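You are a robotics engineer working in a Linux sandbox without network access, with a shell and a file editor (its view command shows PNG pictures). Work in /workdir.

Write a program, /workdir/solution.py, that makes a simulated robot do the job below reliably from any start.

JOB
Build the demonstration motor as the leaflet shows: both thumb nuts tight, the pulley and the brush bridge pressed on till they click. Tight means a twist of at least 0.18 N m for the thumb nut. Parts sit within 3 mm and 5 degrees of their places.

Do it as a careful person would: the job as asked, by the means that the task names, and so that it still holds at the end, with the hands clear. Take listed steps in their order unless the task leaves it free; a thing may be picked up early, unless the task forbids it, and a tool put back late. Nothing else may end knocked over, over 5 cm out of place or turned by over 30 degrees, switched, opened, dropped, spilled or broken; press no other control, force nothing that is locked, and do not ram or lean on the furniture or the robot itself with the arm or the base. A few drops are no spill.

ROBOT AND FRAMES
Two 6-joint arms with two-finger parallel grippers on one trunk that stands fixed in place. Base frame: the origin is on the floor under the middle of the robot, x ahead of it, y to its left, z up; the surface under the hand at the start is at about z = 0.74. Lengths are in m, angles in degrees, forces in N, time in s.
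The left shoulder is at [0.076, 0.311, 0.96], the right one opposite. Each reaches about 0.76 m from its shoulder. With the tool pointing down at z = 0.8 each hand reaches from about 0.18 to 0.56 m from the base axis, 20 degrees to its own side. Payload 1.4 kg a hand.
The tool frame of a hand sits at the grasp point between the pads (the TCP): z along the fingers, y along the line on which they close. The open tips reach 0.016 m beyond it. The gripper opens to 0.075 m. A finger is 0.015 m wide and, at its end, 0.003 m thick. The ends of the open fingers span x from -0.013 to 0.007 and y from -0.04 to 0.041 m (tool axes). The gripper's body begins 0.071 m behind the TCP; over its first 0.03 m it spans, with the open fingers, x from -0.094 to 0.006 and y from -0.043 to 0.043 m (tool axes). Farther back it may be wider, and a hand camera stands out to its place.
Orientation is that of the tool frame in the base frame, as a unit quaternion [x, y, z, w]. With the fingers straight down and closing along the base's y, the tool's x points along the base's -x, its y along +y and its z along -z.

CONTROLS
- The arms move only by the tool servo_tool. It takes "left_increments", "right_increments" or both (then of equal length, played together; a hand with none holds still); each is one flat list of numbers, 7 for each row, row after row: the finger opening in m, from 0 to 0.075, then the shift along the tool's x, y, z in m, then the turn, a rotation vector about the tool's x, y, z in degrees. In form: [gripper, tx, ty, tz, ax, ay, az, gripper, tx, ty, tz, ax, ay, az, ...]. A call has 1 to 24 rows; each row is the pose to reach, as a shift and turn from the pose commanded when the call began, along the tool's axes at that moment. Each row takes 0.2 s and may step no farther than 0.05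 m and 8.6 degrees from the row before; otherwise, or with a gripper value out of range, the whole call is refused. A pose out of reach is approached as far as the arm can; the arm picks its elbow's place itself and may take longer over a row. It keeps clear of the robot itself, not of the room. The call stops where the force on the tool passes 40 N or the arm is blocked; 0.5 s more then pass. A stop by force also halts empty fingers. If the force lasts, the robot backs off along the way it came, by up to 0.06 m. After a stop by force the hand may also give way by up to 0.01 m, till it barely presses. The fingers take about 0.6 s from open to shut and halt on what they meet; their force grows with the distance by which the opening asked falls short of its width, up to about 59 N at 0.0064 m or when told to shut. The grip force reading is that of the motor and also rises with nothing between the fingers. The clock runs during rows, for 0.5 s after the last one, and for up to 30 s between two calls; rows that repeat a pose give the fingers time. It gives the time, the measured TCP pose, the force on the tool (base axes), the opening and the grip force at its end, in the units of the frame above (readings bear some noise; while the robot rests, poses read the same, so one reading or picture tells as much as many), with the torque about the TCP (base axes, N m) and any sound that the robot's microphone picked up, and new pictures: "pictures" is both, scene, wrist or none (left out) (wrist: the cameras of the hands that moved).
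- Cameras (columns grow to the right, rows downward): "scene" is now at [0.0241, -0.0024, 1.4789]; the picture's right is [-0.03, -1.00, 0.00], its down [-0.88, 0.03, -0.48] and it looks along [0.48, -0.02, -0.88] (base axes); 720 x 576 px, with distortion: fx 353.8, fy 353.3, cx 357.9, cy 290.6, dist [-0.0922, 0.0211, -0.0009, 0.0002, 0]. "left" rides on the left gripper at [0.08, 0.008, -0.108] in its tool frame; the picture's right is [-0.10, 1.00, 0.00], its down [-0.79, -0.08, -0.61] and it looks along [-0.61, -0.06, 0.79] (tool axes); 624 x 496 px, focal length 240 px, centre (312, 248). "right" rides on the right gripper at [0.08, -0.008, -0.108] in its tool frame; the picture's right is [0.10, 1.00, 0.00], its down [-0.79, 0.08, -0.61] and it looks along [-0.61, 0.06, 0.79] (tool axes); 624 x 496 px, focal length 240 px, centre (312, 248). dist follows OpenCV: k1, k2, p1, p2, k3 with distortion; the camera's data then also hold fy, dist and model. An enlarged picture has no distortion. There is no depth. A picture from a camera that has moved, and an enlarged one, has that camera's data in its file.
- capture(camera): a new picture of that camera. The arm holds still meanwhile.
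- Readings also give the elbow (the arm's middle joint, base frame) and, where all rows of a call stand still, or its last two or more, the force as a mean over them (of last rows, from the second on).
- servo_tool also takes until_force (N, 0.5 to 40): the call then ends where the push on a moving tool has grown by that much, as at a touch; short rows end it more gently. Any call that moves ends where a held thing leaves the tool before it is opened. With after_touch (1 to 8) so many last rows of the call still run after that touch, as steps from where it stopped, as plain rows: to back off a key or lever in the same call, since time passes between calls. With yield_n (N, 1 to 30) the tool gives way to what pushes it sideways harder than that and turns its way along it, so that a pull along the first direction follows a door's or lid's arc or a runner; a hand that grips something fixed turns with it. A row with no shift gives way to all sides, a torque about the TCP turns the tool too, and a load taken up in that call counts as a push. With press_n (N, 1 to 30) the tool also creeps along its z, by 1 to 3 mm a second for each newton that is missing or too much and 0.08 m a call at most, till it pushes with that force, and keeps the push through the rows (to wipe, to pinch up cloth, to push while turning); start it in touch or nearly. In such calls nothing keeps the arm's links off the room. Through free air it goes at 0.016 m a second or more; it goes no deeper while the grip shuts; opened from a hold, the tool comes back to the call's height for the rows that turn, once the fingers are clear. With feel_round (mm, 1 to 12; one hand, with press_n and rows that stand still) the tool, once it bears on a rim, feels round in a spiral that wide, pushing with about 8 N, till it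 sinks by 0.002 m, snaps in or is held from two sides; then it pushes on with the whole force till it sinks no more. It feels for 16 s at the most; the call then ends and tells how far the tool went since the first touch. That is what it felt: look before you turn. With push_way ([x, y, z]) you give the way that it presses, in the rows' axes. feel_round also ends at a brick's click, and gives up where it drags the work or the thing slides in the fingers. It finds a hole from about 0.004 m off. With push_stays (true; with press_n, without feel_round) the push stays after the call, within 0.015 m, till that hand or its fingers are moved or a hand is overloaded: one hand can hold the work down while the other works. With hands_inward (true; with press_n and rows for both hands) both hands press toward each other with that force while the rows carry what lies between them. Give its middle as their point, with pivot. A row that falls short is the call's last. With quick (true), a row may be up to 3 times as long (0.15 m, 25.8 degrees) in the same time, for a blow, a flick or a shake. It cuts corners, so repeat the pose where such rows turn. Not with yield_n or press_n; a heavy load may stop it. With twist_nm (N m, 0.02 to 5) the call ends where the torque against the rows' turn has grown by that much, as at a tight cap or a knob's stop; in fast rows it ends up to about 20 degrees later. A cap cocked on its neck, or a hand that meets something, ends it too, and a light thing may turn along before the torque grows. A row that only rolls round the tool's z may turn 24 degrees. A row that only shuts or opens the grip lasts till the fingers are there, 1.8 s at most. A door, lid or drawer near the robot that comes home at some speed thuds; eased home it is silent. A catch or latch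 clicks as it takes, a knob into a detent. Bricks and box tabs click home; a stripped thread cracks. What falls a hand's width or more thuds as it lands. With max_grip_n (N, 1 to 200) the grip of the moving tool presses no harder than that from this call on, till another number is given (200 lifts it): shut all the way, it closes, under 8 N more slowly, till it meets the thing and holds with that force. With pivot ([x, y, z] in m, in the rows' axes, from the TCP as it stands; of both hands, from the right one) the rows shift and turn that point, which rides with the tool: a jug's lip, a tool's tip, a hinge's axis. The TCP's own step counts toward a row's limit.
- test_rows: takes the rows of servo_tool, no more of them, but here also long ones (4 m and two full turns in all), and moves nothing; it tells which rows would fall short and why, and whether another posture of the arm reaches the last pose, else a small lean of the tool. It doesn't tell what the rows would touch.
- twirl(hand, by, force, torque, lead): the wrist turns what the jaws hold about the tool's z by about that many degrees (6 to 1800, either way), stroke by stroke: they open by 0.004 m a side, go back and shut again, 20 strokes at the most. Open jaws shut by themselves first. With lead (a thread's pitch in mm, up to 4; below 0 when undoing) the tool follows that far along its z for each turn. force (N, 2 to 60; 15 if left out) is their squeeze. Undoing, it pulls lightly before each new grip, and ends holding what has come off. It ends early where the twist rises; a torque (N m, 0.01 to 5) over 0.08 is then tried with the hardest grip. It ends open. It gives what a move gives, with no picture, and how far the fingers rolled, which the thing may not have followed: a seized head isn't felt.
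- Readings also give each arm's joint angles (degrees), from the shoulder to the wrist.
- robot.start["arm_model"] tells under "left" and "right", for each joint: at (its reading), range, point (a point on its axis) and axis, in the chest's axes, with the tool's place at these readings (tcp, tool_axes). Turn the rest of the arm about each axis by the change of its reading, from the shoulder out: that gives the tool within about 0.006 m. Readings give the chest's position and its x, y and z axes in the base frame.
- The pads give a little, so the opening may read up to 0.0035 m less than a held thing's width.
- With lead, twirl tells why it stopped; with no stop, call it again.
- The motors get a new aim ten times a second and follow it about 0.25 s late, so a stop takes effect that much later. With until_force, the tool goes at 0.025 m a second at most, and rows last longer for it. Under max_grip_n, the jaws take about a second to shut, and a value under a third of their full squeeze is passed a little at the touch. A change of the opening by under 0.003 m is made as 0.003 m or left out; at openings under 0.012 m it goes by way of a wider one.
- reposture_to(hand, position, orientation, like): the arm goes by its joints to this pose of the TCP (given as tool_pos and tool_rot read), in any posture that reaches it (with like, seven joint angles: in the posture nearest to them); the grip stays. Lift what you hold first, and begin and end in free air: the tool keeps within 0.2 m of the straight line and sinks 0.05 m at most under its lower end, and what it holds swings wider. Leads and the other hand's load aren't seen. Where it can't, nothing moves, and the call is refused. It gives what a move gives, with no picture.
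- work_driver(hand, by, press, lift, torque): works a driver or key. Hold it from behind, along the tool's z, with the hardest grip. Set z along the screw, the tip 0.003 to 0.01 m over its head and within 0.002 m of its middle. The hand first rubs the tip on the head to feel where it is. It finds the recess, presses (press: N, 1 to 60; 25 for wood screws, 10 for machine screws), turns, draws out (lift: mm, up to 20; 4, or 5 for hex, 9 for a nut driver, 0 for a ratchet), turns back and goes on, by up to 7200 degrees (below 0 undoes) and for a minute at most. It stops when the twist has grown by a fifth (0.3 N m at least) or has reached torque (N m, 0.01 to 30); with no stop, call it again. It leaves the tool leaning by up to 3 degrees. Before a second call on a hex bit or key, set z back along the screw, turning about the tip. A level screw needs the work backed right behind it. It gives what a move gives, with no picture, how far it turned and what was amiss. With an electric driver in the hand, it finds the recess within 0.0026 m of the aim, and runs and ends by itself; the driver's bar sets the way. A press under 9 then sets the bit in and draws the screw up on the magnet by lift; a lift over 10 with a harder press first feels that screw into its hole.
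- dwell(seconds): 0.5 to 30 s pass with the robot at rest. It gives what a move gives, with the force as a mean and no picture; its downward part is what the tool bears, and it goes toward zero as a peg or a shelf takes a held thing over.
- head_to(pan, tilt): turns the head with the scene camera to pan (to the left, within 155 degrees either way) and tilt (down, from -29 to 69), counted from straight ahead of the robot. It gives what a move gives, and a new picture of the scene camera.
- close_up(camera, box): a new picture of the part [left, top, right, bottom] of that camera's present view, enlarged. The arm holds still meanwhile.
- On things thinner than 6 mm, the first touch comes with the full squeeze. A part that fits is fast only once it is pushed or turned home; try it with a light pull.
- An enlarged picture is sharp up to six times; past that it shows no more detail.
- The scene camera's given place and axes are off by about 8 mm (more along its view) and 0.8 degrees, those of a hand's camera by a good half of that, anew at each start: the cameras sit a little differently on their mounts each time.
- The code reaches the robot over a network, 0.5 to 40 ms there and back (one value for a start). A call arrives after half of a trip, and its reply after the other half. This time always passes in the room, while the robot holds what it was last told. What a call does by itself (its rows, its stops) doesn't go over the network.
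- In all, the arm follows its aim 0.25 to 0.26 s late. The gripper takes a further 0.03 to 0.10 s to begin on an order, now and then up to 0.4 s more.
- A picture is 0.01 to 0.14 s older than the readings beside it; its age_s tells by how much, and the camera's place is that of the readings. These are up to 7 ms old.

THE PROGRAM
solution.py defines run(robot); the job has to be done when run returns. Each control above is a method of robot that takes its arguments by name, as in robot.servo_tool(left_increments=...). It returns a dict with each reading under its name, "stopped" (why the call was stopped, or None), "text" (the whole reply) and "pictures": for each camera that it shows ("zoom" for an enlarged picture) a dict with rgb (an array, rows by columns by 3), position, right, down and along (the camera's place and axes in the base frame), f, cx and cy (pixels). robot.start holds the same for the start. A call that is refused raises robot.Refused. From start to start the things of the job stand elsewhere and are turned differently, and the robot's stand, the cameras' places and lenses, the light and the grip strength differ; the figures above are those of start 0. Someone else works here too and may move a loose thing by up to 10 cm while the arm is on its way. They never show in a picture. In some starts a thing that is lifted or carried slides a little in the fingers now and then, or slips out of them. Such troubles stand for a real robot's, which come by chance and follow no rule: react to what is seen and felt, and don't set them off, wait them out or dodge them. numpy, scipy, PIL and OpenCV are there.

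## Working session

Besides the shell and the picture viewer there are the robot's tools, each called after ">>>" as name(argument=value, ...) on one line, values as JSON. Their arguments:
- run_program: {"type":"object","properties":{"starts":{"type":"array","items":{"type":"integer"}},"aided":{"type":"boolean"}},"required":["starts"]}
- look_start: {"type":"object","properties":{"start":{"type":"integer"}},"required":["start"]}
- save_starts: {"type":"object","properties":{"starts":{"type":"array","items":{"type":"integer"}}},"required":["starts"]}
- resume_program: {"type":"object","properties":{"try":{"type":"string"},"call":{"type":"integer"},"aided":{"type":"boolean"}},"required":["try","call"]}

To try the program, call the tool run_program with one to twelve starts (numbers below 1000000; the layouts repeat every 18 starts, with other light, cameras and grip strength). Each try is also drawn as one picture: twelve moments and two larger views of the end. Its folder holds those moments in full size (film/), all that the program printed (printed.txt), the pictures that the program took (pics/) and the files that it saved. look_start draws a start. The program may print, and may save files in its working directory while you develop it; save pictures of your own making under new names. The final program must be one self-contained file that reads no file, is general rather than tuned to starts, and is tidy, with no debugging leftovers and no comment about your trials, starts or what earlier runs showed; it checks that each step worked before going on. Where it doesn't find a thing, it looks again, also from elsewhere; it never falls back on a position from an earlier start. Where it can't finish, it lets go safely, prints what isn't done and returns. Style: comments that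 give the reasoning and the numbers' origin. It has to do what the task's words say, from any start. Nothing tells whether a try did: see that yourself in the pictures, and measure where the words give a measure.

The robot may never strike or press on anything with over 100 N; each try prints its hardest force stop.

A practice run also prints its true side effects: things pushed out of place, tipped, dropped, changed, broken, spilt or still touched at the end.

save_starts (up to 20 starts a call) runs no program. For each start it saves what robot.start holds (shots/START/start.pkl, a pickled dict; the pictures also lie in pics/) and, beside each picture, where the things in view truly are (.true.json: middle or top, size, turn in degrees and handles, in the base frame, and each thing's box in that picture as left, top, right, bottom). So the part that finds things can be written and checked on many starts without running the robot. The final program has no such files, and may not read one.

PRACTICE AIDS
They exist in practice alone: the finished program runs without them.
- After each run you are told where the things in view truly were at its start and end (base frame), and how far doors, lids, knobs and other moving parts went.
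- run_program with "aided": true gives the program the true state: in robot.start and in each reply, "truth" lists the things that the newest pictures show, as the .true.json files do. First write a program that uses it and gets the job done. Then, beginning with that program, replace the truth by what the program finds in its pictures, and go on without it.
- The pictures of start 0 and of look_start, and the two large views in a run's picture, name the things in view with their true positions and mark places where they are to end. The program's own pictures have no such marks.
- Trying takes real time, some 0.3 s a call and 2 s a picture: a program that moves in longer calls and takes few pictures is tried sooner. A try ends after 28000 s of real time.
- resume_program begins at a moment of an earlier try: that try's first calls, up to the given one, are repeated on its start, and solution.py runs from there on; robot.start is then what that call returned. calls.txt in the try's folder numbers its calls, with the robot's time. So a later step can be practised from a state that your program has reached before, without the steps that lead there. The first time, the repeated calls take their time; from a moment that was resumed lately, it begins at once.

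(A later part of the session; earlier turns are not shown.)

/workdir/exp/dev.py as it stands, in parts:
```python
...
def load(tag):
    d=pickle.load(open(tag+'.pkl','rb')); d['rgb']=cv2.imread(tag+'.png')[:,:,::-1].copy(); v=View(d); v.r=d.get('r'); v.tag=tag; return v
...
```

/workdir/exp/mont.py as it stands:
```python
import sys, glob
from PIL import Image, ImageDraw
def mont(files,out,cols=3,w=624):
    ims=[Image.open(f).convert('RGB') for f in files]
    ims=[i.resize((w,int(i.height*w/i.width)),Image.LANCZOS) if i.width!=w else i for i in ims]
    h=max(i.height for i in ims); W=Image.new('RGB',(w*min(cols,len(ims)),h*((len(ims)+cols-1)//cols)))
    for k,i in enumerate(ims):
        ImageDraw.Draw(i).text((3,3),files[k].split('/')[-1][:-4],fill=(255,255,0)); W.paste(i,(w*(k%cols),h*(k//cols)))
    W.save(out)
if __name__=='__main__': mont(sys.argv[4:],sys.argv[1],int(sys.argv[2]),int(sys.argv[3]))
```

View /tmp/m.png

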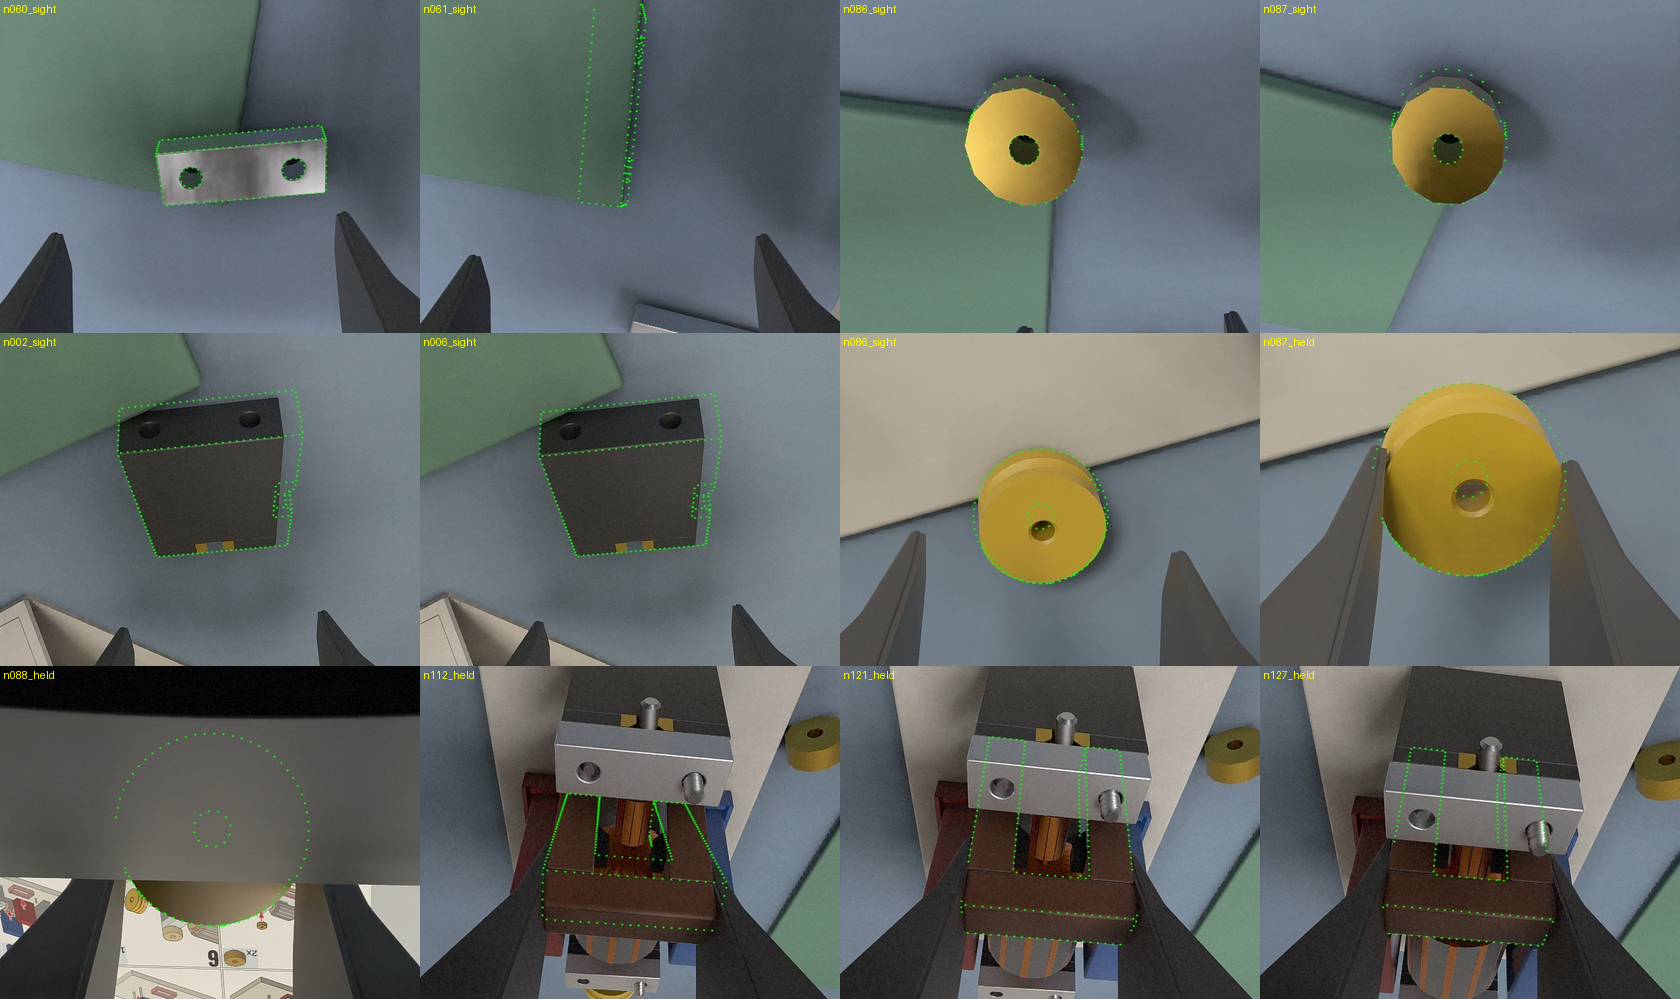

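View /workdir/runs/015_start13/film.png

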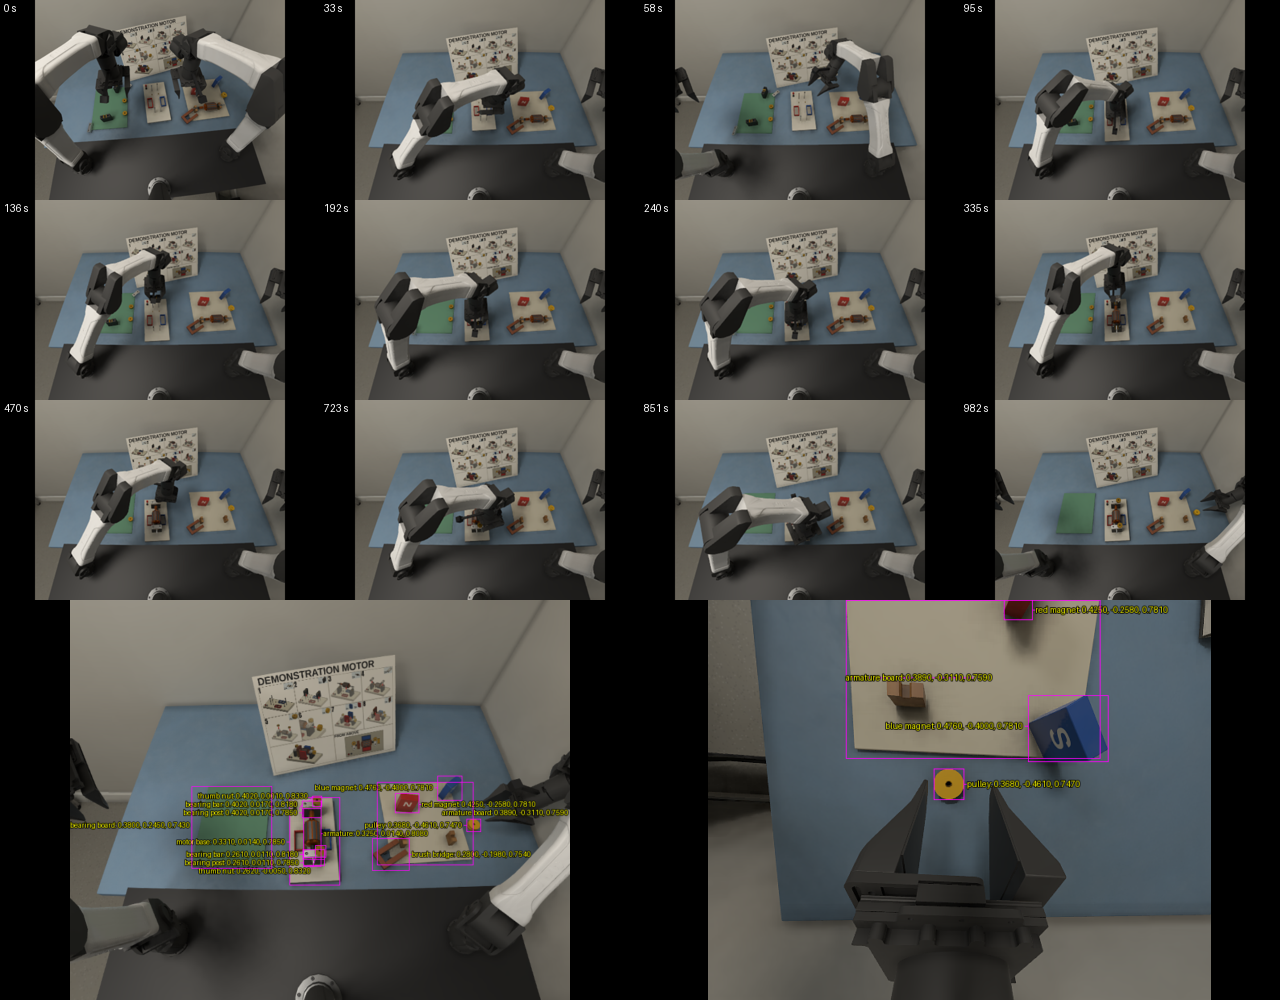

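```bash
cd /workdir; cat src/d_vision.py src/e_world.py
```

```text
# ---------------------------------------------------------------- fitting shapes to pictures

def camera_of(picture):
    u, _, vt = np.linalg.svd(np.array([picture['right'], picture['down'], picture['along']]).T)
    return pose(picture['position'], u @ vt)


class View:
    """An undistorted picture with its camera's pose."""

    def __init__(self, picture, T=None, white=None):
        self.picture, self.rgb, self.white = picture, np.asarray(picture['rgb']), white
        self.f, self.c = picture['f'], np.array([picture['cx'], picture['cy']]) - 0.5
        self.T = camera_of(picture) if T is None else T
        self.eye = self.T[:3, 3]
        self.size = np.array(self.rgb.shape[1::-1])
        self.blurred = {}

    def project(self, P):
        X = (np.asarray(P) - self.eye) @ self.T[:3, :3]
        return self.c + self.f * X[..., :2] / np.maximum(X[..., 2:], 1e-4)

    def ray(self, uv):
        uv = np.asarray(uv, float)
        return np.concatenate([(uv - self.c) / self.f, np.ones_like(uv[..., :1])], -1) @ self.T[:3, :3].T

    def on_level(self, uv, z):
        d = self.ray(uv)
        return self.eye + d * (z - self.eye[2]) / d[..., 2:]

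    def inside(self, uv, border=4):
        return np.all((uv > border) & (uv < self.size - 1 - border), axis=-1)

    def around(self, P, half, grain):
        """The picture within half (m) of a point, redrawn at grain (m) to the pixel."""
        zoom = (P - self.eye) @ self.T[:3, 2] / (self.f * grain)
        n = int(2 * half / grain)
        shift = n / 2 - zoom * self.project(P)
        source = self.rgb if zoom > 0.75 else self.smooth(0.4 / zoom)
        rgb = cv2.warpAffine(source, np.c_[zoom * np.eye(2), shift], (n, n), borderMode=cv2.BORDER_REPLICATE)
        cx, cy = zoom * self.c + shift + 0.5
        return View({'rgb': rgb, 'f': self.f * zoom, 'cx': cx, 'cy': cy}, self.T, self.white)

    def tones(self):
        if 'tones' not in self.blurred:
            self.blurred['tones'] = tones(self.smooth(1), np.float32(self.white))
        return self.blurred['tones']

    def smooth(self, sigma):
        sigma = round(sigma * 2) / 2
        if sigma not in self.blurred:
            self.blurred[sigma] = cv2.GaussianBlur(self.rgb.astype(np.float32), (0, 0), sigma)
        return self.blurred[sigma]


def outline(shape, T, eye):
    """Points and directions (base frame) of the edges that face the eye, and their indices."""
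    to_eye = apply(inv(T), eye) - shape.P
    to_eye /= np.linalg.norm(to_eye, axis=1, keepdims=True)
    a, b = (shape.N1 * to_eye).sum(1), (shape.N2 * to_eye).sum(1)
    keep = np.flatnonzero(np.where(shape.sharp, np.maximum(a, b) > 0.06, a * b < 0))
    P, D, both = shape.P[keep], shape.D[keep], shape.N1[keep] + shape.N2[keep]
    # A rounded edge shows where the sight line grazes it, or else at the middle of its arc.
    graze = np.cross(D, to_eye[keep])
    graze *= np.sign((graze * both).sum(1, keepdims=True))
    out = np.where((a * b < 0)[keep, None], graze, both)
    P = P + shape.bevel[keep, None] * (out / (np.linalg.norm(out, axis=1, keepdims=True) + 1e-9) - both)
    return apply(T, P), D @ T[:3, :3].T, keep


def normals(view, P, D):
    uv = view.project(P)
    t = view.project(P + 1e-4 * D) - uv
    t /= np.linalg.norm(t, axis=-1, keepdims=True) + 1e-12
    return uv, np.stack([-t[..., 1], t[..., 0]], -1)


def in_sight(shape, T, view, others=()):
    """The edge points that the picture can show: places, pixels, normals and indices."""
    P, D, index = outline(shape, T, view.eye)
    uv, n = normals(view, P, D)
    ok = view.inside(uv)
    ok[ok] = ~hidden(view.eye, apply(T, shape.P[index[ok]]), [(shape, T), *others])
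    return P[ok], uv[ok], n[ok], index[ok]


def steps_across(view, uv, n, reach):
    """Up to three steps in tone along each normal: their offsets (px) and how sure each is."""
    pitch = max(1.0, reach / 12)
    s = np.arange(-int(reach / pitch) - 2, int(reach / pitch) + 3) * pitch
    t = np.c_[n[:, 1], -n[:, 0]]
    image, profile = view.smooth(max(1.0, 0.7 * pitch)), 0
    for k in (-3, -1, 1, 3):
        grid = (uv[:, None] + s[:, None] * n[:, None] + k * math.sqrt(pitch) * t[:, None]).astype(np.float32)
        profile = profile + cv2.remap(image, grid, None, cv2.INTER_LINEAR, borderMode=cv2.BORDER_REPLICATE) / 4
    g = np.linalg.norm(profile[:, 2:] - profile[:, :-2], axis=2) / 2
    left, mid, right = g[:, :-2], g[:, 1:-1], g[:, 2:]
    peak = np.where((mid > left) & (mid >= right), mid, 0)
    where = s[2:-2] + pitch * 0.5 * (left - right) / np.minimum(left - 2 * mid + right, -1e-9) * (peak > 0)
    peak = peak / (profile[:, 2:-2].mean(2) + 24)       # as contrast, so dim light changes nothing
    best = np.argsort(-peak, axis=1)[:, :3]
    peak = np.take_along_axis(peak, best, 1)
    return np.take_along_axis(where, best, 1), peak ** 3 / (peak ** 3 + 0.028 ** 3)


class Fit:
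    """A fitted pose; support is the share of the edge points in sight that found a step."""

    def __init__(self, T, support=0.0, count=0, info=None):
        self.T, self.support, self.count, self.info = T, support, count, info


def fit(shape, T, views, others=(), reach=0.004, prior=None, stop=0.7):
    """Moves the pose till the shape's edges lie on steps in the pictures, from a wide search
    (reach, m) down to a narrow one. others: (shape, pose) pairs that may hide it.
    prior: (pose, 6 standard deviations: m along, then degrees about the base's axes)."""
    middle = shape.corners.mean(0)
    T0, spread = prior or (T, (0.02, 0.02, 0.02, 20, 20, 20))
    stiff = 1 / (np.array(spread) * np.r_[1, 1, 1, [np.pi / 180] * 3]) ** 2
    scale = [v.f / max(np.linalg.norm(apply(T, middle) - v.eye), 0.05) for v in views]
    width, last = reach, False
    while not last:
        last = width * max(scale) <= 4.5 * stop
        seen = []
        for view, px in zip(views, scale):
            P, uv, n, _ = in_sight(shape, T, view, others)
            if len(P) > 3:
                r = max(width * px, 3.0)
                seen.append((view, apply(inv(T), P), uv, n, *steps_across(view, uv, n, r), r))
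        if not seen:
            return Fit(T)
        for shrink in (0.5, 0.4, 0.3, 0.25):
            c = apply(T, middle)
            H = np.diag(stiff)
            g = stiff * np.r_[apply(T0, middle) - c, rotvec(T0[:3, :3] @ T[:3, :3].T)]
            found = count = 0
            for view, local, uv, n, offset, sure, r in seen:
                P = apply(T, local)
                X = (P - view.eye) @ view.T[:3, :3]
                miss = offset - ((view.project(P) - uv) * n).sum(1, keepdims=True)
                sigma = max(r * shrink, stop)
                w = sure * np.exp(-0.5 * (miss / sigma) ** 2)
                w /= w.sum(1, keepdims=True) + 0.15
                d = (np.c_[n, -(n * X[:, :2]).sum(1) / X[:, 2]] * (view.f / X[:, 2:])) @ view.T[:3, :3].T
                J = np.c_[d, np.cross(P - c, d)]
                # Neighbouring points err together, so each counts as a fraction of a measurement.
                H += 0.2 / sigma ** 2 * (J.T * w.sum(1)) @ J
                g += 0.2 / sigma ** 2 * J.T @ (w * miss).sum(1)
                found += (sure * np.exp(-0.5 * (miss / (2 * stop)) ** 2)).max(1).sum()
                count += len(P)
            x = np.linalg.solve(H, g)
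            T = pose(c + x[:3], turn(x[3:])) @ pose(-c) @ T
        width *= 0.55
    return Fit(T, found / count, count, H)


def edge_maps(view):
    """For each of 8 directions, how surely a step across it lies within a pixel or two."""
    image = view.smooth(0.5)
    gx, gy = (cv2.Sobel(image, -1, i, 1 - i, scale=1 / 8) / (image.mean(2, keepdims=True) + 24) for i in (1, 0))
    a, b = (gx * gx - gy * gy).sum(2), (2 * gx * gy).sum(2)
    maps = []
    for t in np.arange(8) * np.pi / 4:
        g = np.maximum(a * math.cos(t) + b * math.sin(t) - 0.6 * np.hypot(a, b), 0) / 0.4
        maps.append(cv2.GaussianBlur(cv2.dilate(g / (g + 0.05 ** 2), np.ones((2, 2))), (0, 0), 0.9))
    return np.array(maps, np.float32)


def tones(rgb, white):
    """Logarithms of red over green, of blue over green and of brightness, all against the white
    of the base's plate, so that the light's colour and strength drop out."""
    A = np.log((rgb / white + 0.03) / 1.03)
    return A[..., 0] - A[..., 1], A[..., 2] - A[..., 1], A.max(-1)


def covered(view, things):
    """The pixels that the solids of these (shape, pose) pairs cover."""
    mask = np.zeros(view.size[::-1], np.uint8)
    for shape, T in things:
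        for _, corners in shape.solids:
            uv = np.clip(view.project(apply(T, corners)), -9000, 9000)
            cv2.fillConvexPoly(mask, cv2.convexHull(np.rint(uv).astype(np.int32)), 1)
    return mask


def search(kind, attitudes, view, centre, reach, others=(), keep=4):
    """The likeliest poses of a thing whose middle shows within reach (m) of centre. Every
    attitude is slid over the picture and scored by the steps under its edges and the colour
    within it; what the others hide counts neither way."""
    shape, grain = kind.shape, max(0.0008, kind.radius / 50)
    n = int(reach / grain / 2) + 1
    v = view.around(centre, 1.4 * kind.radius + (2 * n + 4) * grain, grain)
    painted = kind.paint(*v.tones()).astype(np.float32)
    maps = np.concatenate([edge_maps(v), cv2.GaussianBlur(painted, (0, 0), 1)[None]])
    maps[:, (covered(v, others) > 0) & (painted == 0)] = 0.3
    slides = np.lib.stride_tricks.sliding_window_view(maps, (4 * n + 1, 4 * n + 1), axis=(1, 2))[..., ::2, ::2]

    def cells(P):
        uv = v.project(centre + (P - kind.middle) @ attitudes.transpose(0, 2, 1))
        return uv, np.clip(np.rint(uv - 2 * n).astype(int), 0, slides.shape[1] - 1)
    some = np.random.default_rng(0).permutation(len(shape.P))[:max(160, 100000 // len(attitudes))]
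    to_eye = unit(v.eye - centre) @ attitudes
    a, b = to_eye @ shape.N1[some].T, to_eye @ shape.N2[some].T
    shown = np.where(shape.sharp[some], np.maximum(a, b) > 0.1, a * b < 0)
    weight = np.where(a * b < 0, 1.0, 0.5).astype(np.float32)      # outlines show better than folds
    uv, cell = cells(shape.P[some])
    t = cells(shape.P[some] + 1e-4 * shape.D[some])[0] - uv
    way = np.rint(np.arctan2(t[..., 0], -t[..., 1]) * 8 / np.pi).astype(int) % 8
    within = cells(shape.filling[:25])[1]
    found = []
    for i in range(len(attitudes)):
        k = shown[i] & shape.exposed(to_eye[i])[some]
        score = weight[i, k] @ slides[way[i, k], cell[i, k, 1], cell[i, k, 0]].reshape(-1, (2 * n + 1) ** 2)
        score *= 0.3 + slides[8, within[i, :, 1], within[i, :, 0]].sum(0).ravel() / 25
        row, col = divmod(score.argmax(), 2 * n + 1)
        found.append((score.max() / (weight[i, k].sum() + 1) ** 0.8, i, 2 * (col - n), 2 * (row - n)))
    poses = []
    for _, i, du, dv in sorted(found, reverse=True)[:40 * keep]:
        T = pose(v.on_level(v.project(centre) + (du, dv), centre[2]), attitudes[i]) @ pose(-kind.middle)
        if all(apart(kind, T, other) > 0.25 * kind.radius for other in poses):
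            poses.append(T)
            if len(poses) == keep:
                break
    return poses


def apart(kind, A, B):
    """How far (m) two poses of a part lie apart, not counting the turns that don't show."""
    if kind.round:
        ends = kind.middle + np.outer((-1, 1), UP) * kind.radius
        a, b = apply(A, ends), apply(B, ends)
        return min(np.linalg.norm(a - c, axis=1).max() for c in (b, b[::-1])[:1 + kind.flips])
    a = apply(A, kind.shape.corners)
    return min(np.linalg.norm(a - apply(B @ S, kind.shape.corners), axis=1).max()
               for S in twins(kind)[:1 if kind is BASE else 4])


def twins(kind):
    """The half turns after which a part looks as before."""
    axes = 'zxy' if kind.flips else 'z'
    return [np.eye(4)] + [pose(kind.middle) @ rot(axis, 180) @ pose(-kind.middle) for axis in axes]


# ---------------------------------------------------------------- what lies on the table

class Thing:
    """A thing with its pose; T is None while it isn't known where it is."""

    def __init__(self, kind):
        self.kind, self.T, self.seat, self.held = kind, None, None, False

    @property
    def middle(self):
        return apply(self.T, self.kind.middle)

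    @property
    def body(self):
        return self.kind.shape, self.T


def top_view(views, grain=0.0012):
    """Pictures from one eye, joined as if that camera looked straight down on the table."""
    eye = views[0].eye
    size = (int(1.4 / grain), int(0.7 / grain))         # y from 0.65 to -0.75, x from 0.82 to 0.12
    f = (eye[2] - TABLE) / grain
    top = View({'rgb': np.zeros((*size[::-1], 3), np.uint8), 'f': f, 'cx': (0.65 - eye[1]) / grain, 'cy': (0.82 - eye[0]) / grain},
               pose(eye, np.array([(0, -1, 0), (-1, 0, 0), (0, 0, -1)]).T), views[0].white)
    rays = top.ray(np.dstack(np.meshgrid(np.arange(size[0]), np.arange(size[1]))))
    best = np.full(size[::-1], -1e9)
    for view in views:
        uv = view.project(eye + rays).astype(np.float32)
        inner = np.minimum(uv, view.size - 1 - uv).min(2)
        use = (inner > best) & (inner > 0)
        top.rgb[use], best[use] = cv2.remap(view.rgb, uv, None, cv2.INTER_CUBIC)[use], inner[use]
    return top


def polygon(mask):
    return cv2.approxPolyDP(cv2.convexHull(cv2.findNonZero(mask.astype(np.uint8))), 4, True)[:, 0]


def lies_flat(kind, T, within=3.0):
    up = np.abs(T[2, :3])
    return (max(up[2], math.hypot(up[0], up[1])) if kind.round else up.max()) > math.cos(math.radians(within))


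class World:
    def __init__(self):
        self.base = Thing(BASE)
        # Tall things come first, since they may hide the low ones.
        self.parts = [Thing(k) for k in (ARMATURE, RED, BLUE, POST, POST, BRIDGE, PULLEY, BAR, BAR, NUT, NUT)]
        self.table, self.boards, self.cradle, self.leaflet = None, [], None, None
        self.extra = []                                 # the hand, while its camera's picture is searched

    def bodies(self, but=()):
        things = [t.body for t in [self.base, *self.parts] if t.T is not None and not t.held and t not in but]
        return things + [b for b in (self.cradle, self.leaflet) if b] + self.extra

    def put(self, part, T):
        part.T = T
        if part.kind is ARMATURE and self.cradle is None and abs(T[2, 3] - BOARD - 0.030) < 0.002:
            along = unit(T[:3, 2] * (1, 1, 0))
            self.cradle = CRADLE, pose(T[:3, 3], np.array([-UP, np.cross(along, -UP), along]).T)

    def room(self, body, but=(), far=0.03, graze=0.0):
        """The least gap (m), up to far, between a (shape, pose) pair and everything else. The
        table and the boards count as graze lower, since a fingertip may brush them."""
        P = apply(body[1], body[0].corners)
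        low, high = P.min(0) - far, P.max(0) + far
        least = min(far, P[:, 2].min() - TABLE + graze)
        if self.table is not None:                      # a wall may stand at any edge but the robot's
            edges = self.table[self.table[:, 0] > -0.5]
            least = min(least, -(P[:, :2] @ edges[:, :2].T + edges[:, 2]).max())
        for other in self.bodies(but) + [(shape, shifted(T, -graze * UP)) for shape, T in self.boards]:
            Q = apply(other[1], other[0].corners)
            if np.all(Q.max(0) > low) and np.all(Q.min(0) < high):
                least = min(least, clearance(body, other, far))
        return least

    def move_base(self, T):
        self.base.T = pose((*T[:2, 3], PLATE)) @ rot('z', yaw_of(T))
        for part in self.parts:
            if part.seat:
                part.T = self.base.T @ part.seat.T

    def ground(self, P, plate=True):
        """The height of the table, a board or the base's plate under these points."""
        z = np.full(len(P), TABLE)
        slabs = [(shape.corners.max(0), T, BOARD) for shape, T in self.boards]
        if plate and self.base.T is not None:
            slabs.append((BASE.high, self.base.T, PLATE))
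        for half, T, height in slabs:
            z[np.all(np.abs(apply(inv(T), P)[:, :2]) < half[:2], axis=1)] = height
        return z

    def rested(self, kind, T, eye):
        """The pose, moved along the line of sight till the thing rests on what is under it: one
        picture tells a thing's direction well, but its distance badly."""
        for _ in range(2):
            P, ray = apply(T, kind.shape.P), apply(T, kind.middle) - eye
            # Points within 2 mm of a board's edge may as well lie beside it.
            under = np.min([self.ground(P + d) for d in np.c_[circle(0.002, 4), np.zeros(4)]], axis=0)
            lift = (under - P[:, 2]).max()
            if kind is ARMATURE and abs(T[2, 2]) < 0.05 and under.max() == BOARD:
                lift = BOARD + 0.030 - T[2, 3]          # its axis in the cradle
            T = shifted(T, ray * lift / ray[2])
        return T

    def propped(self, thing, T):
        """Whether a board's edge or another thing is near enough to hold this one at a slant."""
        P = apply(T, thing.kind.shape.P[::3])
        under = [self.ground(P + d) for d in np.c_[circle(0.003, 4), np.zeros(4)]]
        return np.ptp(under) > 0 or any(depth_in(shape, apply(inv(S), P)).max() > -0.004 for shape, S in self.bodies([thing]))

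    def refine(self, thing, T, view, reach=0.004, others=None):
        kind, others = thing.kind, self.bodies([thing]) if others is None else others
        for _ in range(2):
            T = T if kind is BASE else self.rested(kind, T, view.eye)
            found = fit(kind.shape, T, [view], others, reach, (T, (0.01, 0.01, 0.02 if kind is BASE else 0.002, 10, 10, 10)))
            T, reach = found.T, 0.002
            if found.support < 0.4:
                break
        found = self.judge(kind, right_way_up(kind, found, view, others), view, others)
        if kind is not BASE and np.linalg.norm(view.eye - T[:3, 3]) > 0.45:
            found.T = self.rested(kind, found.T, view.eye)
        if not lies_flat(kind, T):
            found.support *= 0.97 if self.propped(thing, found.T) else 0.85
        return found

    @staticmethod
    def judge(kind, found, view, others):
        """Lowers a fit's support where little of the thing is in sight or its colour is wrong."""
        P = apply(found.T, kind.shape.filling)
        uv = view.project(P)
        seen = view.inside(uv) & ~hidden(view.eye, P, others)
        colour = view.smooth(1)[tuple(uv[seen].astype(int).T[::-1])]
        share = kind.paint(*tones(colour, view.white)).mean() if seen.any() else 0.0
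        found.support *= min(1.0, 0.6 + share) * min(1.0, 0.4 + 1.5 * seen.mean())
        if kind is BASE:                                # red and blue on the right sides?
            uv = view.project(apply(found.T, [[(x * MM, k * (POCKET_Y + y) * MM, 0.011) for x in range(-10, 36, 5) for y in (-12, 12)]
                                              for k in (-1, 1)]))
            uv = np.clip(uv, 0, view.size - 1).astype(int)
            r, b, _ = tones(view.smooth(1)[uv[..., 1], uv[..., 0]], view.white)
            found.support *= 1.0 if (r - b)[0].mean() > (r - b)[1].mean() + 0.3 else 0.5
        return found

    def near(self, thing, view, centre, reach):
        """The best fit within reach of centre: lying flat, if that fits well, else in any attitude."""
        kind, others, best = thing.kind, self.bodies([thing]), Fit(None, -1)
        flat = np.abs(kind.attitudes[:, 2]).max(1) > 0.999
        for attitudes in (kind.attitudes[flat], kind.attitudes[~flat]):
            if len(attitudes) and best.support < 0.87:
                for T in search(kind, attitudes, view, centre, reach, others):
                    best = max(best, self.refine(thing, T, view, 0.003 + 0.04 * kind.radius, others), key=lambda f: f.support)
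        return best

    def find(self, thing, view, tries=4):
        """The best fit of a thing at the largest patches of its colour that nothing else explains."""
        kind = thing.kind
        height = PLATE + BASE.middle[2] if kind is BASE else BOARD + 0.5 * np.median(kind.size)
        px = view.f / np.linalg.norm(view.on_level(view.size / 2, height) - view.eye)
        # A part may lie on the base's plate, so only what stands on the plate is left out.
        known = [(shape, T) for shape, T in self.bodies([thing]) if shape is not BASE.shape or kind in (RED, BLUE, BAR)]
        free = self.table_mask(view, height) * (1 - cv2.dilate(covered(view, known), np.ones((3, 3))))

        def density(paint, width):
            patch = cv2.morphologyEx(paint(*view.tones()) * free, cv2.MORPH_OPEN, np.ones((max(2, int(width * px)),) * 2))
            return cv2.stackBlur(patch.astype(np.float32), (int(min(np.median(kind.size), 0.09) * px) * 2 + 1,) * 2)
        weight = density(kind.paint, 0.004)
        if kind is BASE:                                # white, with some red and some blue near
            weight *= np.minimum(1, 40 * np.sqrt(np.abs(density(RED.paint, 0) * density(BLUE.paint, 0))))
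        best = Fit(None)
        for _ in range(tries):
            _, most, _, uv = cv2.minMaxLoc(weight)
            if most < 0.08 or best.support > GOOD_FIT:
                break
            found = self.near(thing, view, view.on_level(uv, height), 0.006 + 0.4 * kind.radius)
            best = max(best, found, key=lambda f: f.support)
            cv2.circle(weight, uv, int(0.9 * kind.radius * px), 0, -1)
        return best

    def on_table(self, P, margin=0.0):
        return (P[..., :2] @ self.table[:, :2].T + self.table[:, 2]).max(-1) < -margin

    def table_mask(self, view, height):
        uv = np.dstack(np.meshgrid(*(np.arange(0, n, 4) + 1.5 for n in view.size)))
        mask = self.on_table(view.on_level(uv, height), 0.003) & (view.ray(uv)[..., 2] < 0)
        return cv2.resize(mask.astype(np.uint8), tuple(view.size), interpolation=cv2.INTER_NEAREST)

    def find_table(self, top):
        mask = cv2.morphologyEx(is_table(*top.tones()).astype(np.uint8), cv2.MORPH_OPEN, np.ones((7, 7)))
        _, labels, stats, _ = cv2.connectedComponentsWithStats(mask)
        large = np.flatnonzero(stats[1:, 4] > 0.1 * stats[1:, 4].max()) + 1
        self.table = ConvexHull(top.on_level(polygon(np.isin(labels, large)), TABLE)[:, :2]).equations

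    def find_leaflet(self, top):
        """The leaflet is the white sheet that runs out of the far side of the top view."""
        self.leaflet = None
        mask = BASE.paint(*top.tones()) & (cv2.dilate(covered(top, self.bodies()), np.ones((7, 7))) == 0)
        mask &= self.table_mask(top, TABLE) > 0
        mask = cv2.morphologyEx(cv2.morphologyEx(mask.astype(np.uint8), cv2.MORPH_OPEN, np.ones((3, 3))), cv2.MORPH_CLOSE, np.ones((5, 5)))
        _, labels, stats, _ = cv2.connectedComponentsWithStats(mask)
        far = [i for i in range(1, len(stats)) if stats[i, 1] < 12 and stats[i, 4] > 500]
        if far:
            hull = top.on_level(polygon(np.isin(labels, far)), TABLE)
            a, b = max(zip(hull, np.roll(hull, 1, 0)), key=lambda ab: abs(ab[0][1] - ab[1][1]) * (ab[0][0] + ab[1][0] < 2 * hull[:, 0].max() - 0.01))
            sheet = Shape(20)                           # 0.42 m wide, 0.265 m tall, leaning back
            sheet.box(-4, 190, -218, 218, 0, 2)
            sheet.solid([(x, y, z) for y in (-218, 218) for x, z in ((-4, 0), (190, 0), (50, 270), (130, 270))])
            self.leaflet = sheet.done(), pose((a + b) / 2) @ rot('z', wrap(math.degrees(math.atan2(*(b - a)[1::-1])) + 90, 180))

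    def find_boards(self, top):
        tone = top.tones()
        plate = cv2.dilate(covered(top, [b for b in (self.base.body, self.leaflet) if b]), np.ones((7, 7)))
        self.boards = []
        for paint in (is_green_board, is_cream_board):
            mask = cv2.morphologyEx((paint(*tone) & (plate == 0)).astype(np.uint8), cv2.MORPH_OPEN, np.ones((5, 5)))
            count, labels, stats, middles = cv2.connectedComponentsWithStats(mask)
            patches = [i for i in range(1, count) if stats[i, 4] > 300 and self.on_table(top.on_level(middles[i], BOARD))]
            if patches:
                main = max(patches, key=lambda i: stats[i, 4])
                pieces = [i for i in patches if np.linalg.norm(middles[i] - middles[main]) < 150]
                P = top.on_level(np.argwhere(np.isin(labels, pieces))[:, ::-1], BOARD)[:, :2]
                middle, (a, b), angle = cv2.minAreaRect((P / MM).astype(np.float32))
                slab = Shape(10)
                slab.box(-a / 2 - 1.5, a / 2 + 1.5, -b / 2 - 1.5, b / 2 + 1.5, 0, 6)     # blur trims the patch
                self.boards.append((slab.done(), pose((middle[0] * MM, middle[1] * MM, TABLE)) @ rot('z', angle)))


GOOD_FIT, FAIR_FIT = 0.78, 0.6      # right fits find 0.8 to 0.95 of their edges, wrong ones under 0.6


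def right_way_up(kind, found, view, others):
    """A post's top has the brass of the bearing, and a magnet's letter stands nearer its top."""
    if kind is POST:
        spots = [(x, y, z) for x in (-9, 9) for y in (-5, 0, 5) for z in (46.5 if y == 0 else 50,)]
        spots += [(x, y, 53.5) for x in (-6, 0, 6) for y in (-5, 5)]
        def mark(r, b, v): return np.clip(-b, 0, 1)
    elif kind in (RED, BLUE):
        spots = [(x, y, z) for x in range(-10, 11, 2) for y in (-10, 10) for z in range(46, 59, 2)]
        def mark(r, b, v): return np.clip(1 - 2 * np.hypot(r, b), 0, 1)
    else:
        return found
    marks = []
    for T in (found.T, found.T @ pose(kind.middle) @ rot('x', 180) @ pose(-kind.middle)):
        P = apply(T, np.array(spots) * MM)
        uv = view.project(P)
        seen = view.inside(uv) & ~hidden(view.eye, P, [(kind.shape, T), *others], 0.0012)
        colour = view.smooth(1)[tuple(np.rint(uv[seen]).astype(int).T[::-1])]
        marks.append((mark(*tones(colour, view.white)).mean() if seen.any() else 0.12 * (kind is POST), T))
    if marks[1][0] > marks[0][0] + 0.03:
        found.T = marks[1][1]
    return found


def plate_white(view, T):
    """The plate's colour, from spots of it that nothing stands on."""
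    uv = view.project(apply(T, [(x * MM, y * MM, 0) for x in range(-115, 116, 10) for y in (-58, -40, 40, 58) if abs(x - 12) > 40]))
    uv = uv[view.inside(uv)].astype(int)
    colours = view.smooth(1)[uv[:, 1], uv[:, 0]]
    return np.median(colours[colours.min(1) >= np.median(colours.min(1))], axis=0)


def rough_white(view):
    """The brightest twelfth of the middle of a top view is plate and cream board."""
    h, w = view.rgb.shape[:2]
    colours = view.rgb[h // 4:3 * h // 4:3, w // 4:4 * w // 5:3].reshape(-1, 3).astype(np.float32)
    return np.median(colours[colours.min(1) > np.percentile(colours.min(1), 92)], axis=0)


def levelling(T, eye):
    """The correction of a camera's pose that puts the base, as it saw it, flat on the table."""
    tilt = pose(eye, level(T[:3, 2])) @ pose(-eye)
    return shifted(tilt, (0, 0, PLATE - (tilt @ T)[2, 3]))
```

```bash
cd /workdir; cat exp/dev.py | head -60; cat exp/t1.py; ls runs/015_start13/pics | head -8; ls shots | head -30
```

```text
import glob, pickle, time, sys, os
log=note=lambda *a:None
for _f in sorted(glob.glob('/workdir/src/*.py')): exec(compile(open(_f).read(),_f,'exec'))
np.set_printoptions(precision=4,suppress=True,linewidth=170)
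def load(tag):
    d=pickle.load(open(tag+'.pkl','rb')); d['rgb']=cv2.imread(tag+'.png')[:,:,::-1].copy(); v=View(d); v.r=d.get('r'); v.tag=tag; return v
def draw(v,things,others=(),z=1,img=None,col=(0,255,0)):
    im=cv2.resize(v.rgb[:,:,::-1],None,fx=z,fy=z,interpolation=cv2.INTER_CUBIC) if img is None else img
    im=np.ascontiguousarray(im)
    for sh,T in things:
        for u in in_sight(sh,T,v,[t for t in things if t[1] is not T]+list(others))[1]:
            if np.abs(u).max()<5000: cv2.circle(im,tuple(int(x) for x in ((u+0.5)*z-0.5)*16),12,col,-1,cv2.LINE_AA,4)
    return im
def sheet(ims,out,cols=3,w=None):
    if w: ims=[cv2.resize(i,(w,int(i.shape[0]*w/i.shape[1])),interpolation=cv2.INTER_AREA) for i in ims]
    h=max(i.shape[0] for i in ims); w=max(i.shape[1] for i in ims); cols=min(cols,len(ims))
    W=np.zeros((h*((len(ims)+cols-1)//cols),w*cols,3),np.uint8)
    for k,i in enumerate(ims): W[h*(k//cols):h*(k//cols)+i.shape[0],w*(k%cols):w*(k%cols)+i.shape[1]]=i
    cv2.imwrite(out,W)
def pnp(v,P,uv):
    K=np.array([[v.f,0,v.c[0]],[0,v.f,v.c[1]],[0,0,1]])
    ok,r,t=cv2.solvePnP(np.array(P,float)*MM,np.array(uv,float),K,None,flags=cv2.SOLVEPNP_SQPNP)
    r,t=cv2.solvePnPRefineLM(np.array(P,float)*MM,np.array(uv,float),K,None,r,t)
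    return v.T@pose(t.ravel(),turn(r.ravel()))
def tri(obs):
    A=np.zeros((3,3)); b=np.zeros(3)
    for v,T,uv in obs:
        o=apply(inv(T),v.eye); d=unit(T[:3,:3].T@v.ray(uv)); M=np.eye(3)-np.outer(d,d); A+=M; b+=M@o
    return np.linalg.solve(A,b)/MM
def onplane(v,T,uv,axis,val):
    o=apply(inv(T),v.eye); d=T[:3,:3].T@v.ray(uv); return (o+d*(val*MM-o[axis])/d[axis])/MM
def calib(builder,params,free,obs,iters=6,reach=0.002,verbose=True):
    """obs: list of [views,T,others]"""
    params=dict(params)
    for it in range(iters):
        sh=builder(**params); alts=[builder(**{**params,k:params[k]+0.01}) for k in free]
        Hs=np.eye(len(free))*0.5; gs=np.zeros(len(free)); sup=[]
        rr=reach*(0.6**min(it,3))
        for o in obs:
            views,T,others=o[:3]
            F=fit(sh,T,views,others,reach=max(rr,0.001),prior=o[3] if len(o)>3 else None); T=o[1]=F.T; sup.append(F.support)
            n6=6+len(free); H=np.zeros((n6,n6)); g=np.zeros(n6); H[:6,:6]=np.diag([1e3]*3+[10]*3)
            if len(o)>3: H[:6,:6]=np.diag(1/(np.array(o[3][1])*np.r_[1,1,1,[np.pi/180]*3])**2)
            for v in views:
                P,uv,n,keep=in_sight(sh,T,v,others)
                if len(P)<5: continue
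                r=max(3,rr*v.f/np.linalg.norm(T[:3,3]-v.eye))
                off,sure=steps_across(v,uv,n,r); sg=max(0.7,r*0.3)
                w=sure*np.exp(-0.5*(off/sg)**2); w/=w.sum(1,keepdims=True)+0.15
                X=(P-v.eye)@v.T[:3,:3]; d=(np.c_[n,-(n*X[:,:2]).sum(1)/X[:,2]]*(v.f/X[:,2:]))@v.T[:3,:3].T
                cols=[]
                for a in alts:
                    if len(a.P)!=len(sh.P): cols.append(np.zeros(len(P))); continue
                    P2,_,k2=outline(a,T,v.eye); full=np.full((len(a.P),3),np.nan); full[k2]=P2
                    cols.append(np.nan_to_num(((full[keep]-P)*d).sum(1)/0.01))
                J=np.c_[d,np.cross(P-T[:3,3],d),np.array(cols).T]
                H+=(J.T*w.sum(1))@J/sg**2; g+=J.T@(w*off).sum(1)/sg**2
            K=np.linalg.solve(H[:6,:6],H[:6,6:]); Hs+=H[6:,6:]-H[6:,:6]@K; gs+=g[6:]-K.T@g[:6]
        x=np.linalg.solve(Hs,gs)
        for k,dx in zip(free,x): params[k]+=float(np.clip(1.3*dx,-1,1))
import os,sys; os.chdir('/tmp'); exec(open('/workdir/solution.py').read())
def log(*a): print(*a)
class Fake: Refused=Exception; start=pickle.load(open('/workdir/shots/0/start.pkl','rb'))
rng=np.random.default_rng(0)
for h in SIDE:
    for _ in range(200):
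        q=rng.uniform([-60,-20,40,-60,40,-110],[60,60,120,80,140,110]); e=np.abs(ik(h,fk(h,q))-q).max()
        if e>1e-6 and slack(q)>0: print('ik',q,e)
for f in sys.argv[1:]:
    c=Builder(Fake); restore(c,'/workdir/runs/'+f); t=time.time(); way,bl=c.base_goal(); print('goal t',time.time()-t)
    if len(way)>1: arm,G=c.base_grip(way[-1]); print(arm.hand,six(G))
    c.world.move_base(way[-1])
    for seat in SEATS:
        part=[p for p in c.world.parts if p.kind is seat.kind and not p.seat][0]; t=time.time(); plan=c.plan(part,seat)
        print(seat.name,plan and ('%.1f'%plan[0],[(a.arm.hand[0],g.hold.lean,round(g.hold.width/MM),round(float(g.cost),1),round(float(h.cost),1)) for a,g,b,h in plan[1]]),'%.1fs'%(time.time()-t))
        part.seat=seat; c.world.move_base(c.world.base.T)
000_left.json
000_left.png
000_right.json
000_right.png
000_scene.json
000_scene.png
004_scene.json
004_scene.png
0
1
10
11
12
13
14
15
16
17
2
3
4
5
6
7
8
9
```

```bash
cd /workdir; ls shots/13 shots/13/pics 2>/dev/null; python3 exp/mont.py /tmp/m.png 3 600 start0/pics/000_scene.png start0/pics/000_left.png start0/pics/000_right.png
```

```text
shots/13:
pics
start.pkl

shots/13/pics:
000_left.json
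000_left.png
000_left.true.json
000_right.json
000_right.png
000_right.true.json
000_scene.json
000_scene.png
000_scene.true.json
```

View /tmp/m.png

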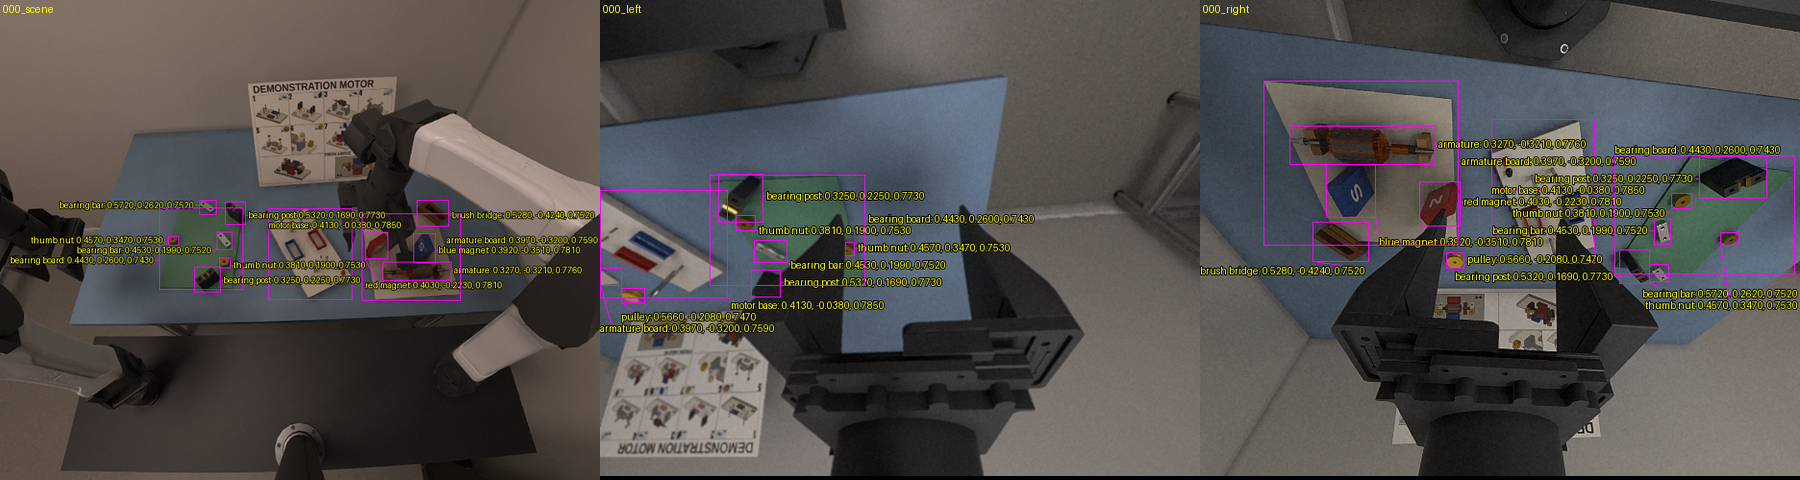

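```bash
cd /workdir; cat > /tmp/a.py <<'E'
exec(open('/workdir/exp/dev.py').read())
s=pickle.load(open('/workdir/shots/0/start.pkl','rb')); print(s.keys())
P=s['pictures']
a=P['scene']['rgb'][380:576,40:340]; b=P['left']['rgb'][0:196,0:300]
im=np.hstack([a,b]); im=(255*(im/255.)**0.5).astype(np.uint8)
cv2.imwrite('/tmp/m.png',cv2.resize(im[:,:,::-1],None,fx=3,fy=3,interpolation=cv2.INTER_CUBIC))
E
python3 /tmp/a.py
```

```text
dict_keys(['stopped', 'text', 'time_s', 'left_tool_pos', 'left_tool_rot', 'left_ft_force', 'left_torque', 'left_grip_width', 'left_finger_force', 'left_joint angles', 'left_elbow', 'right_tool_pos', 'right_tool_rot', 'right_ft_force', 'right_torque', 'right_grip_width', 'right_finger_force', 'right_joint angles', 'right_elbow', 'chest position', 'chest axes', 'head pan, tilt', 'pictures', 'arm_model'])
```

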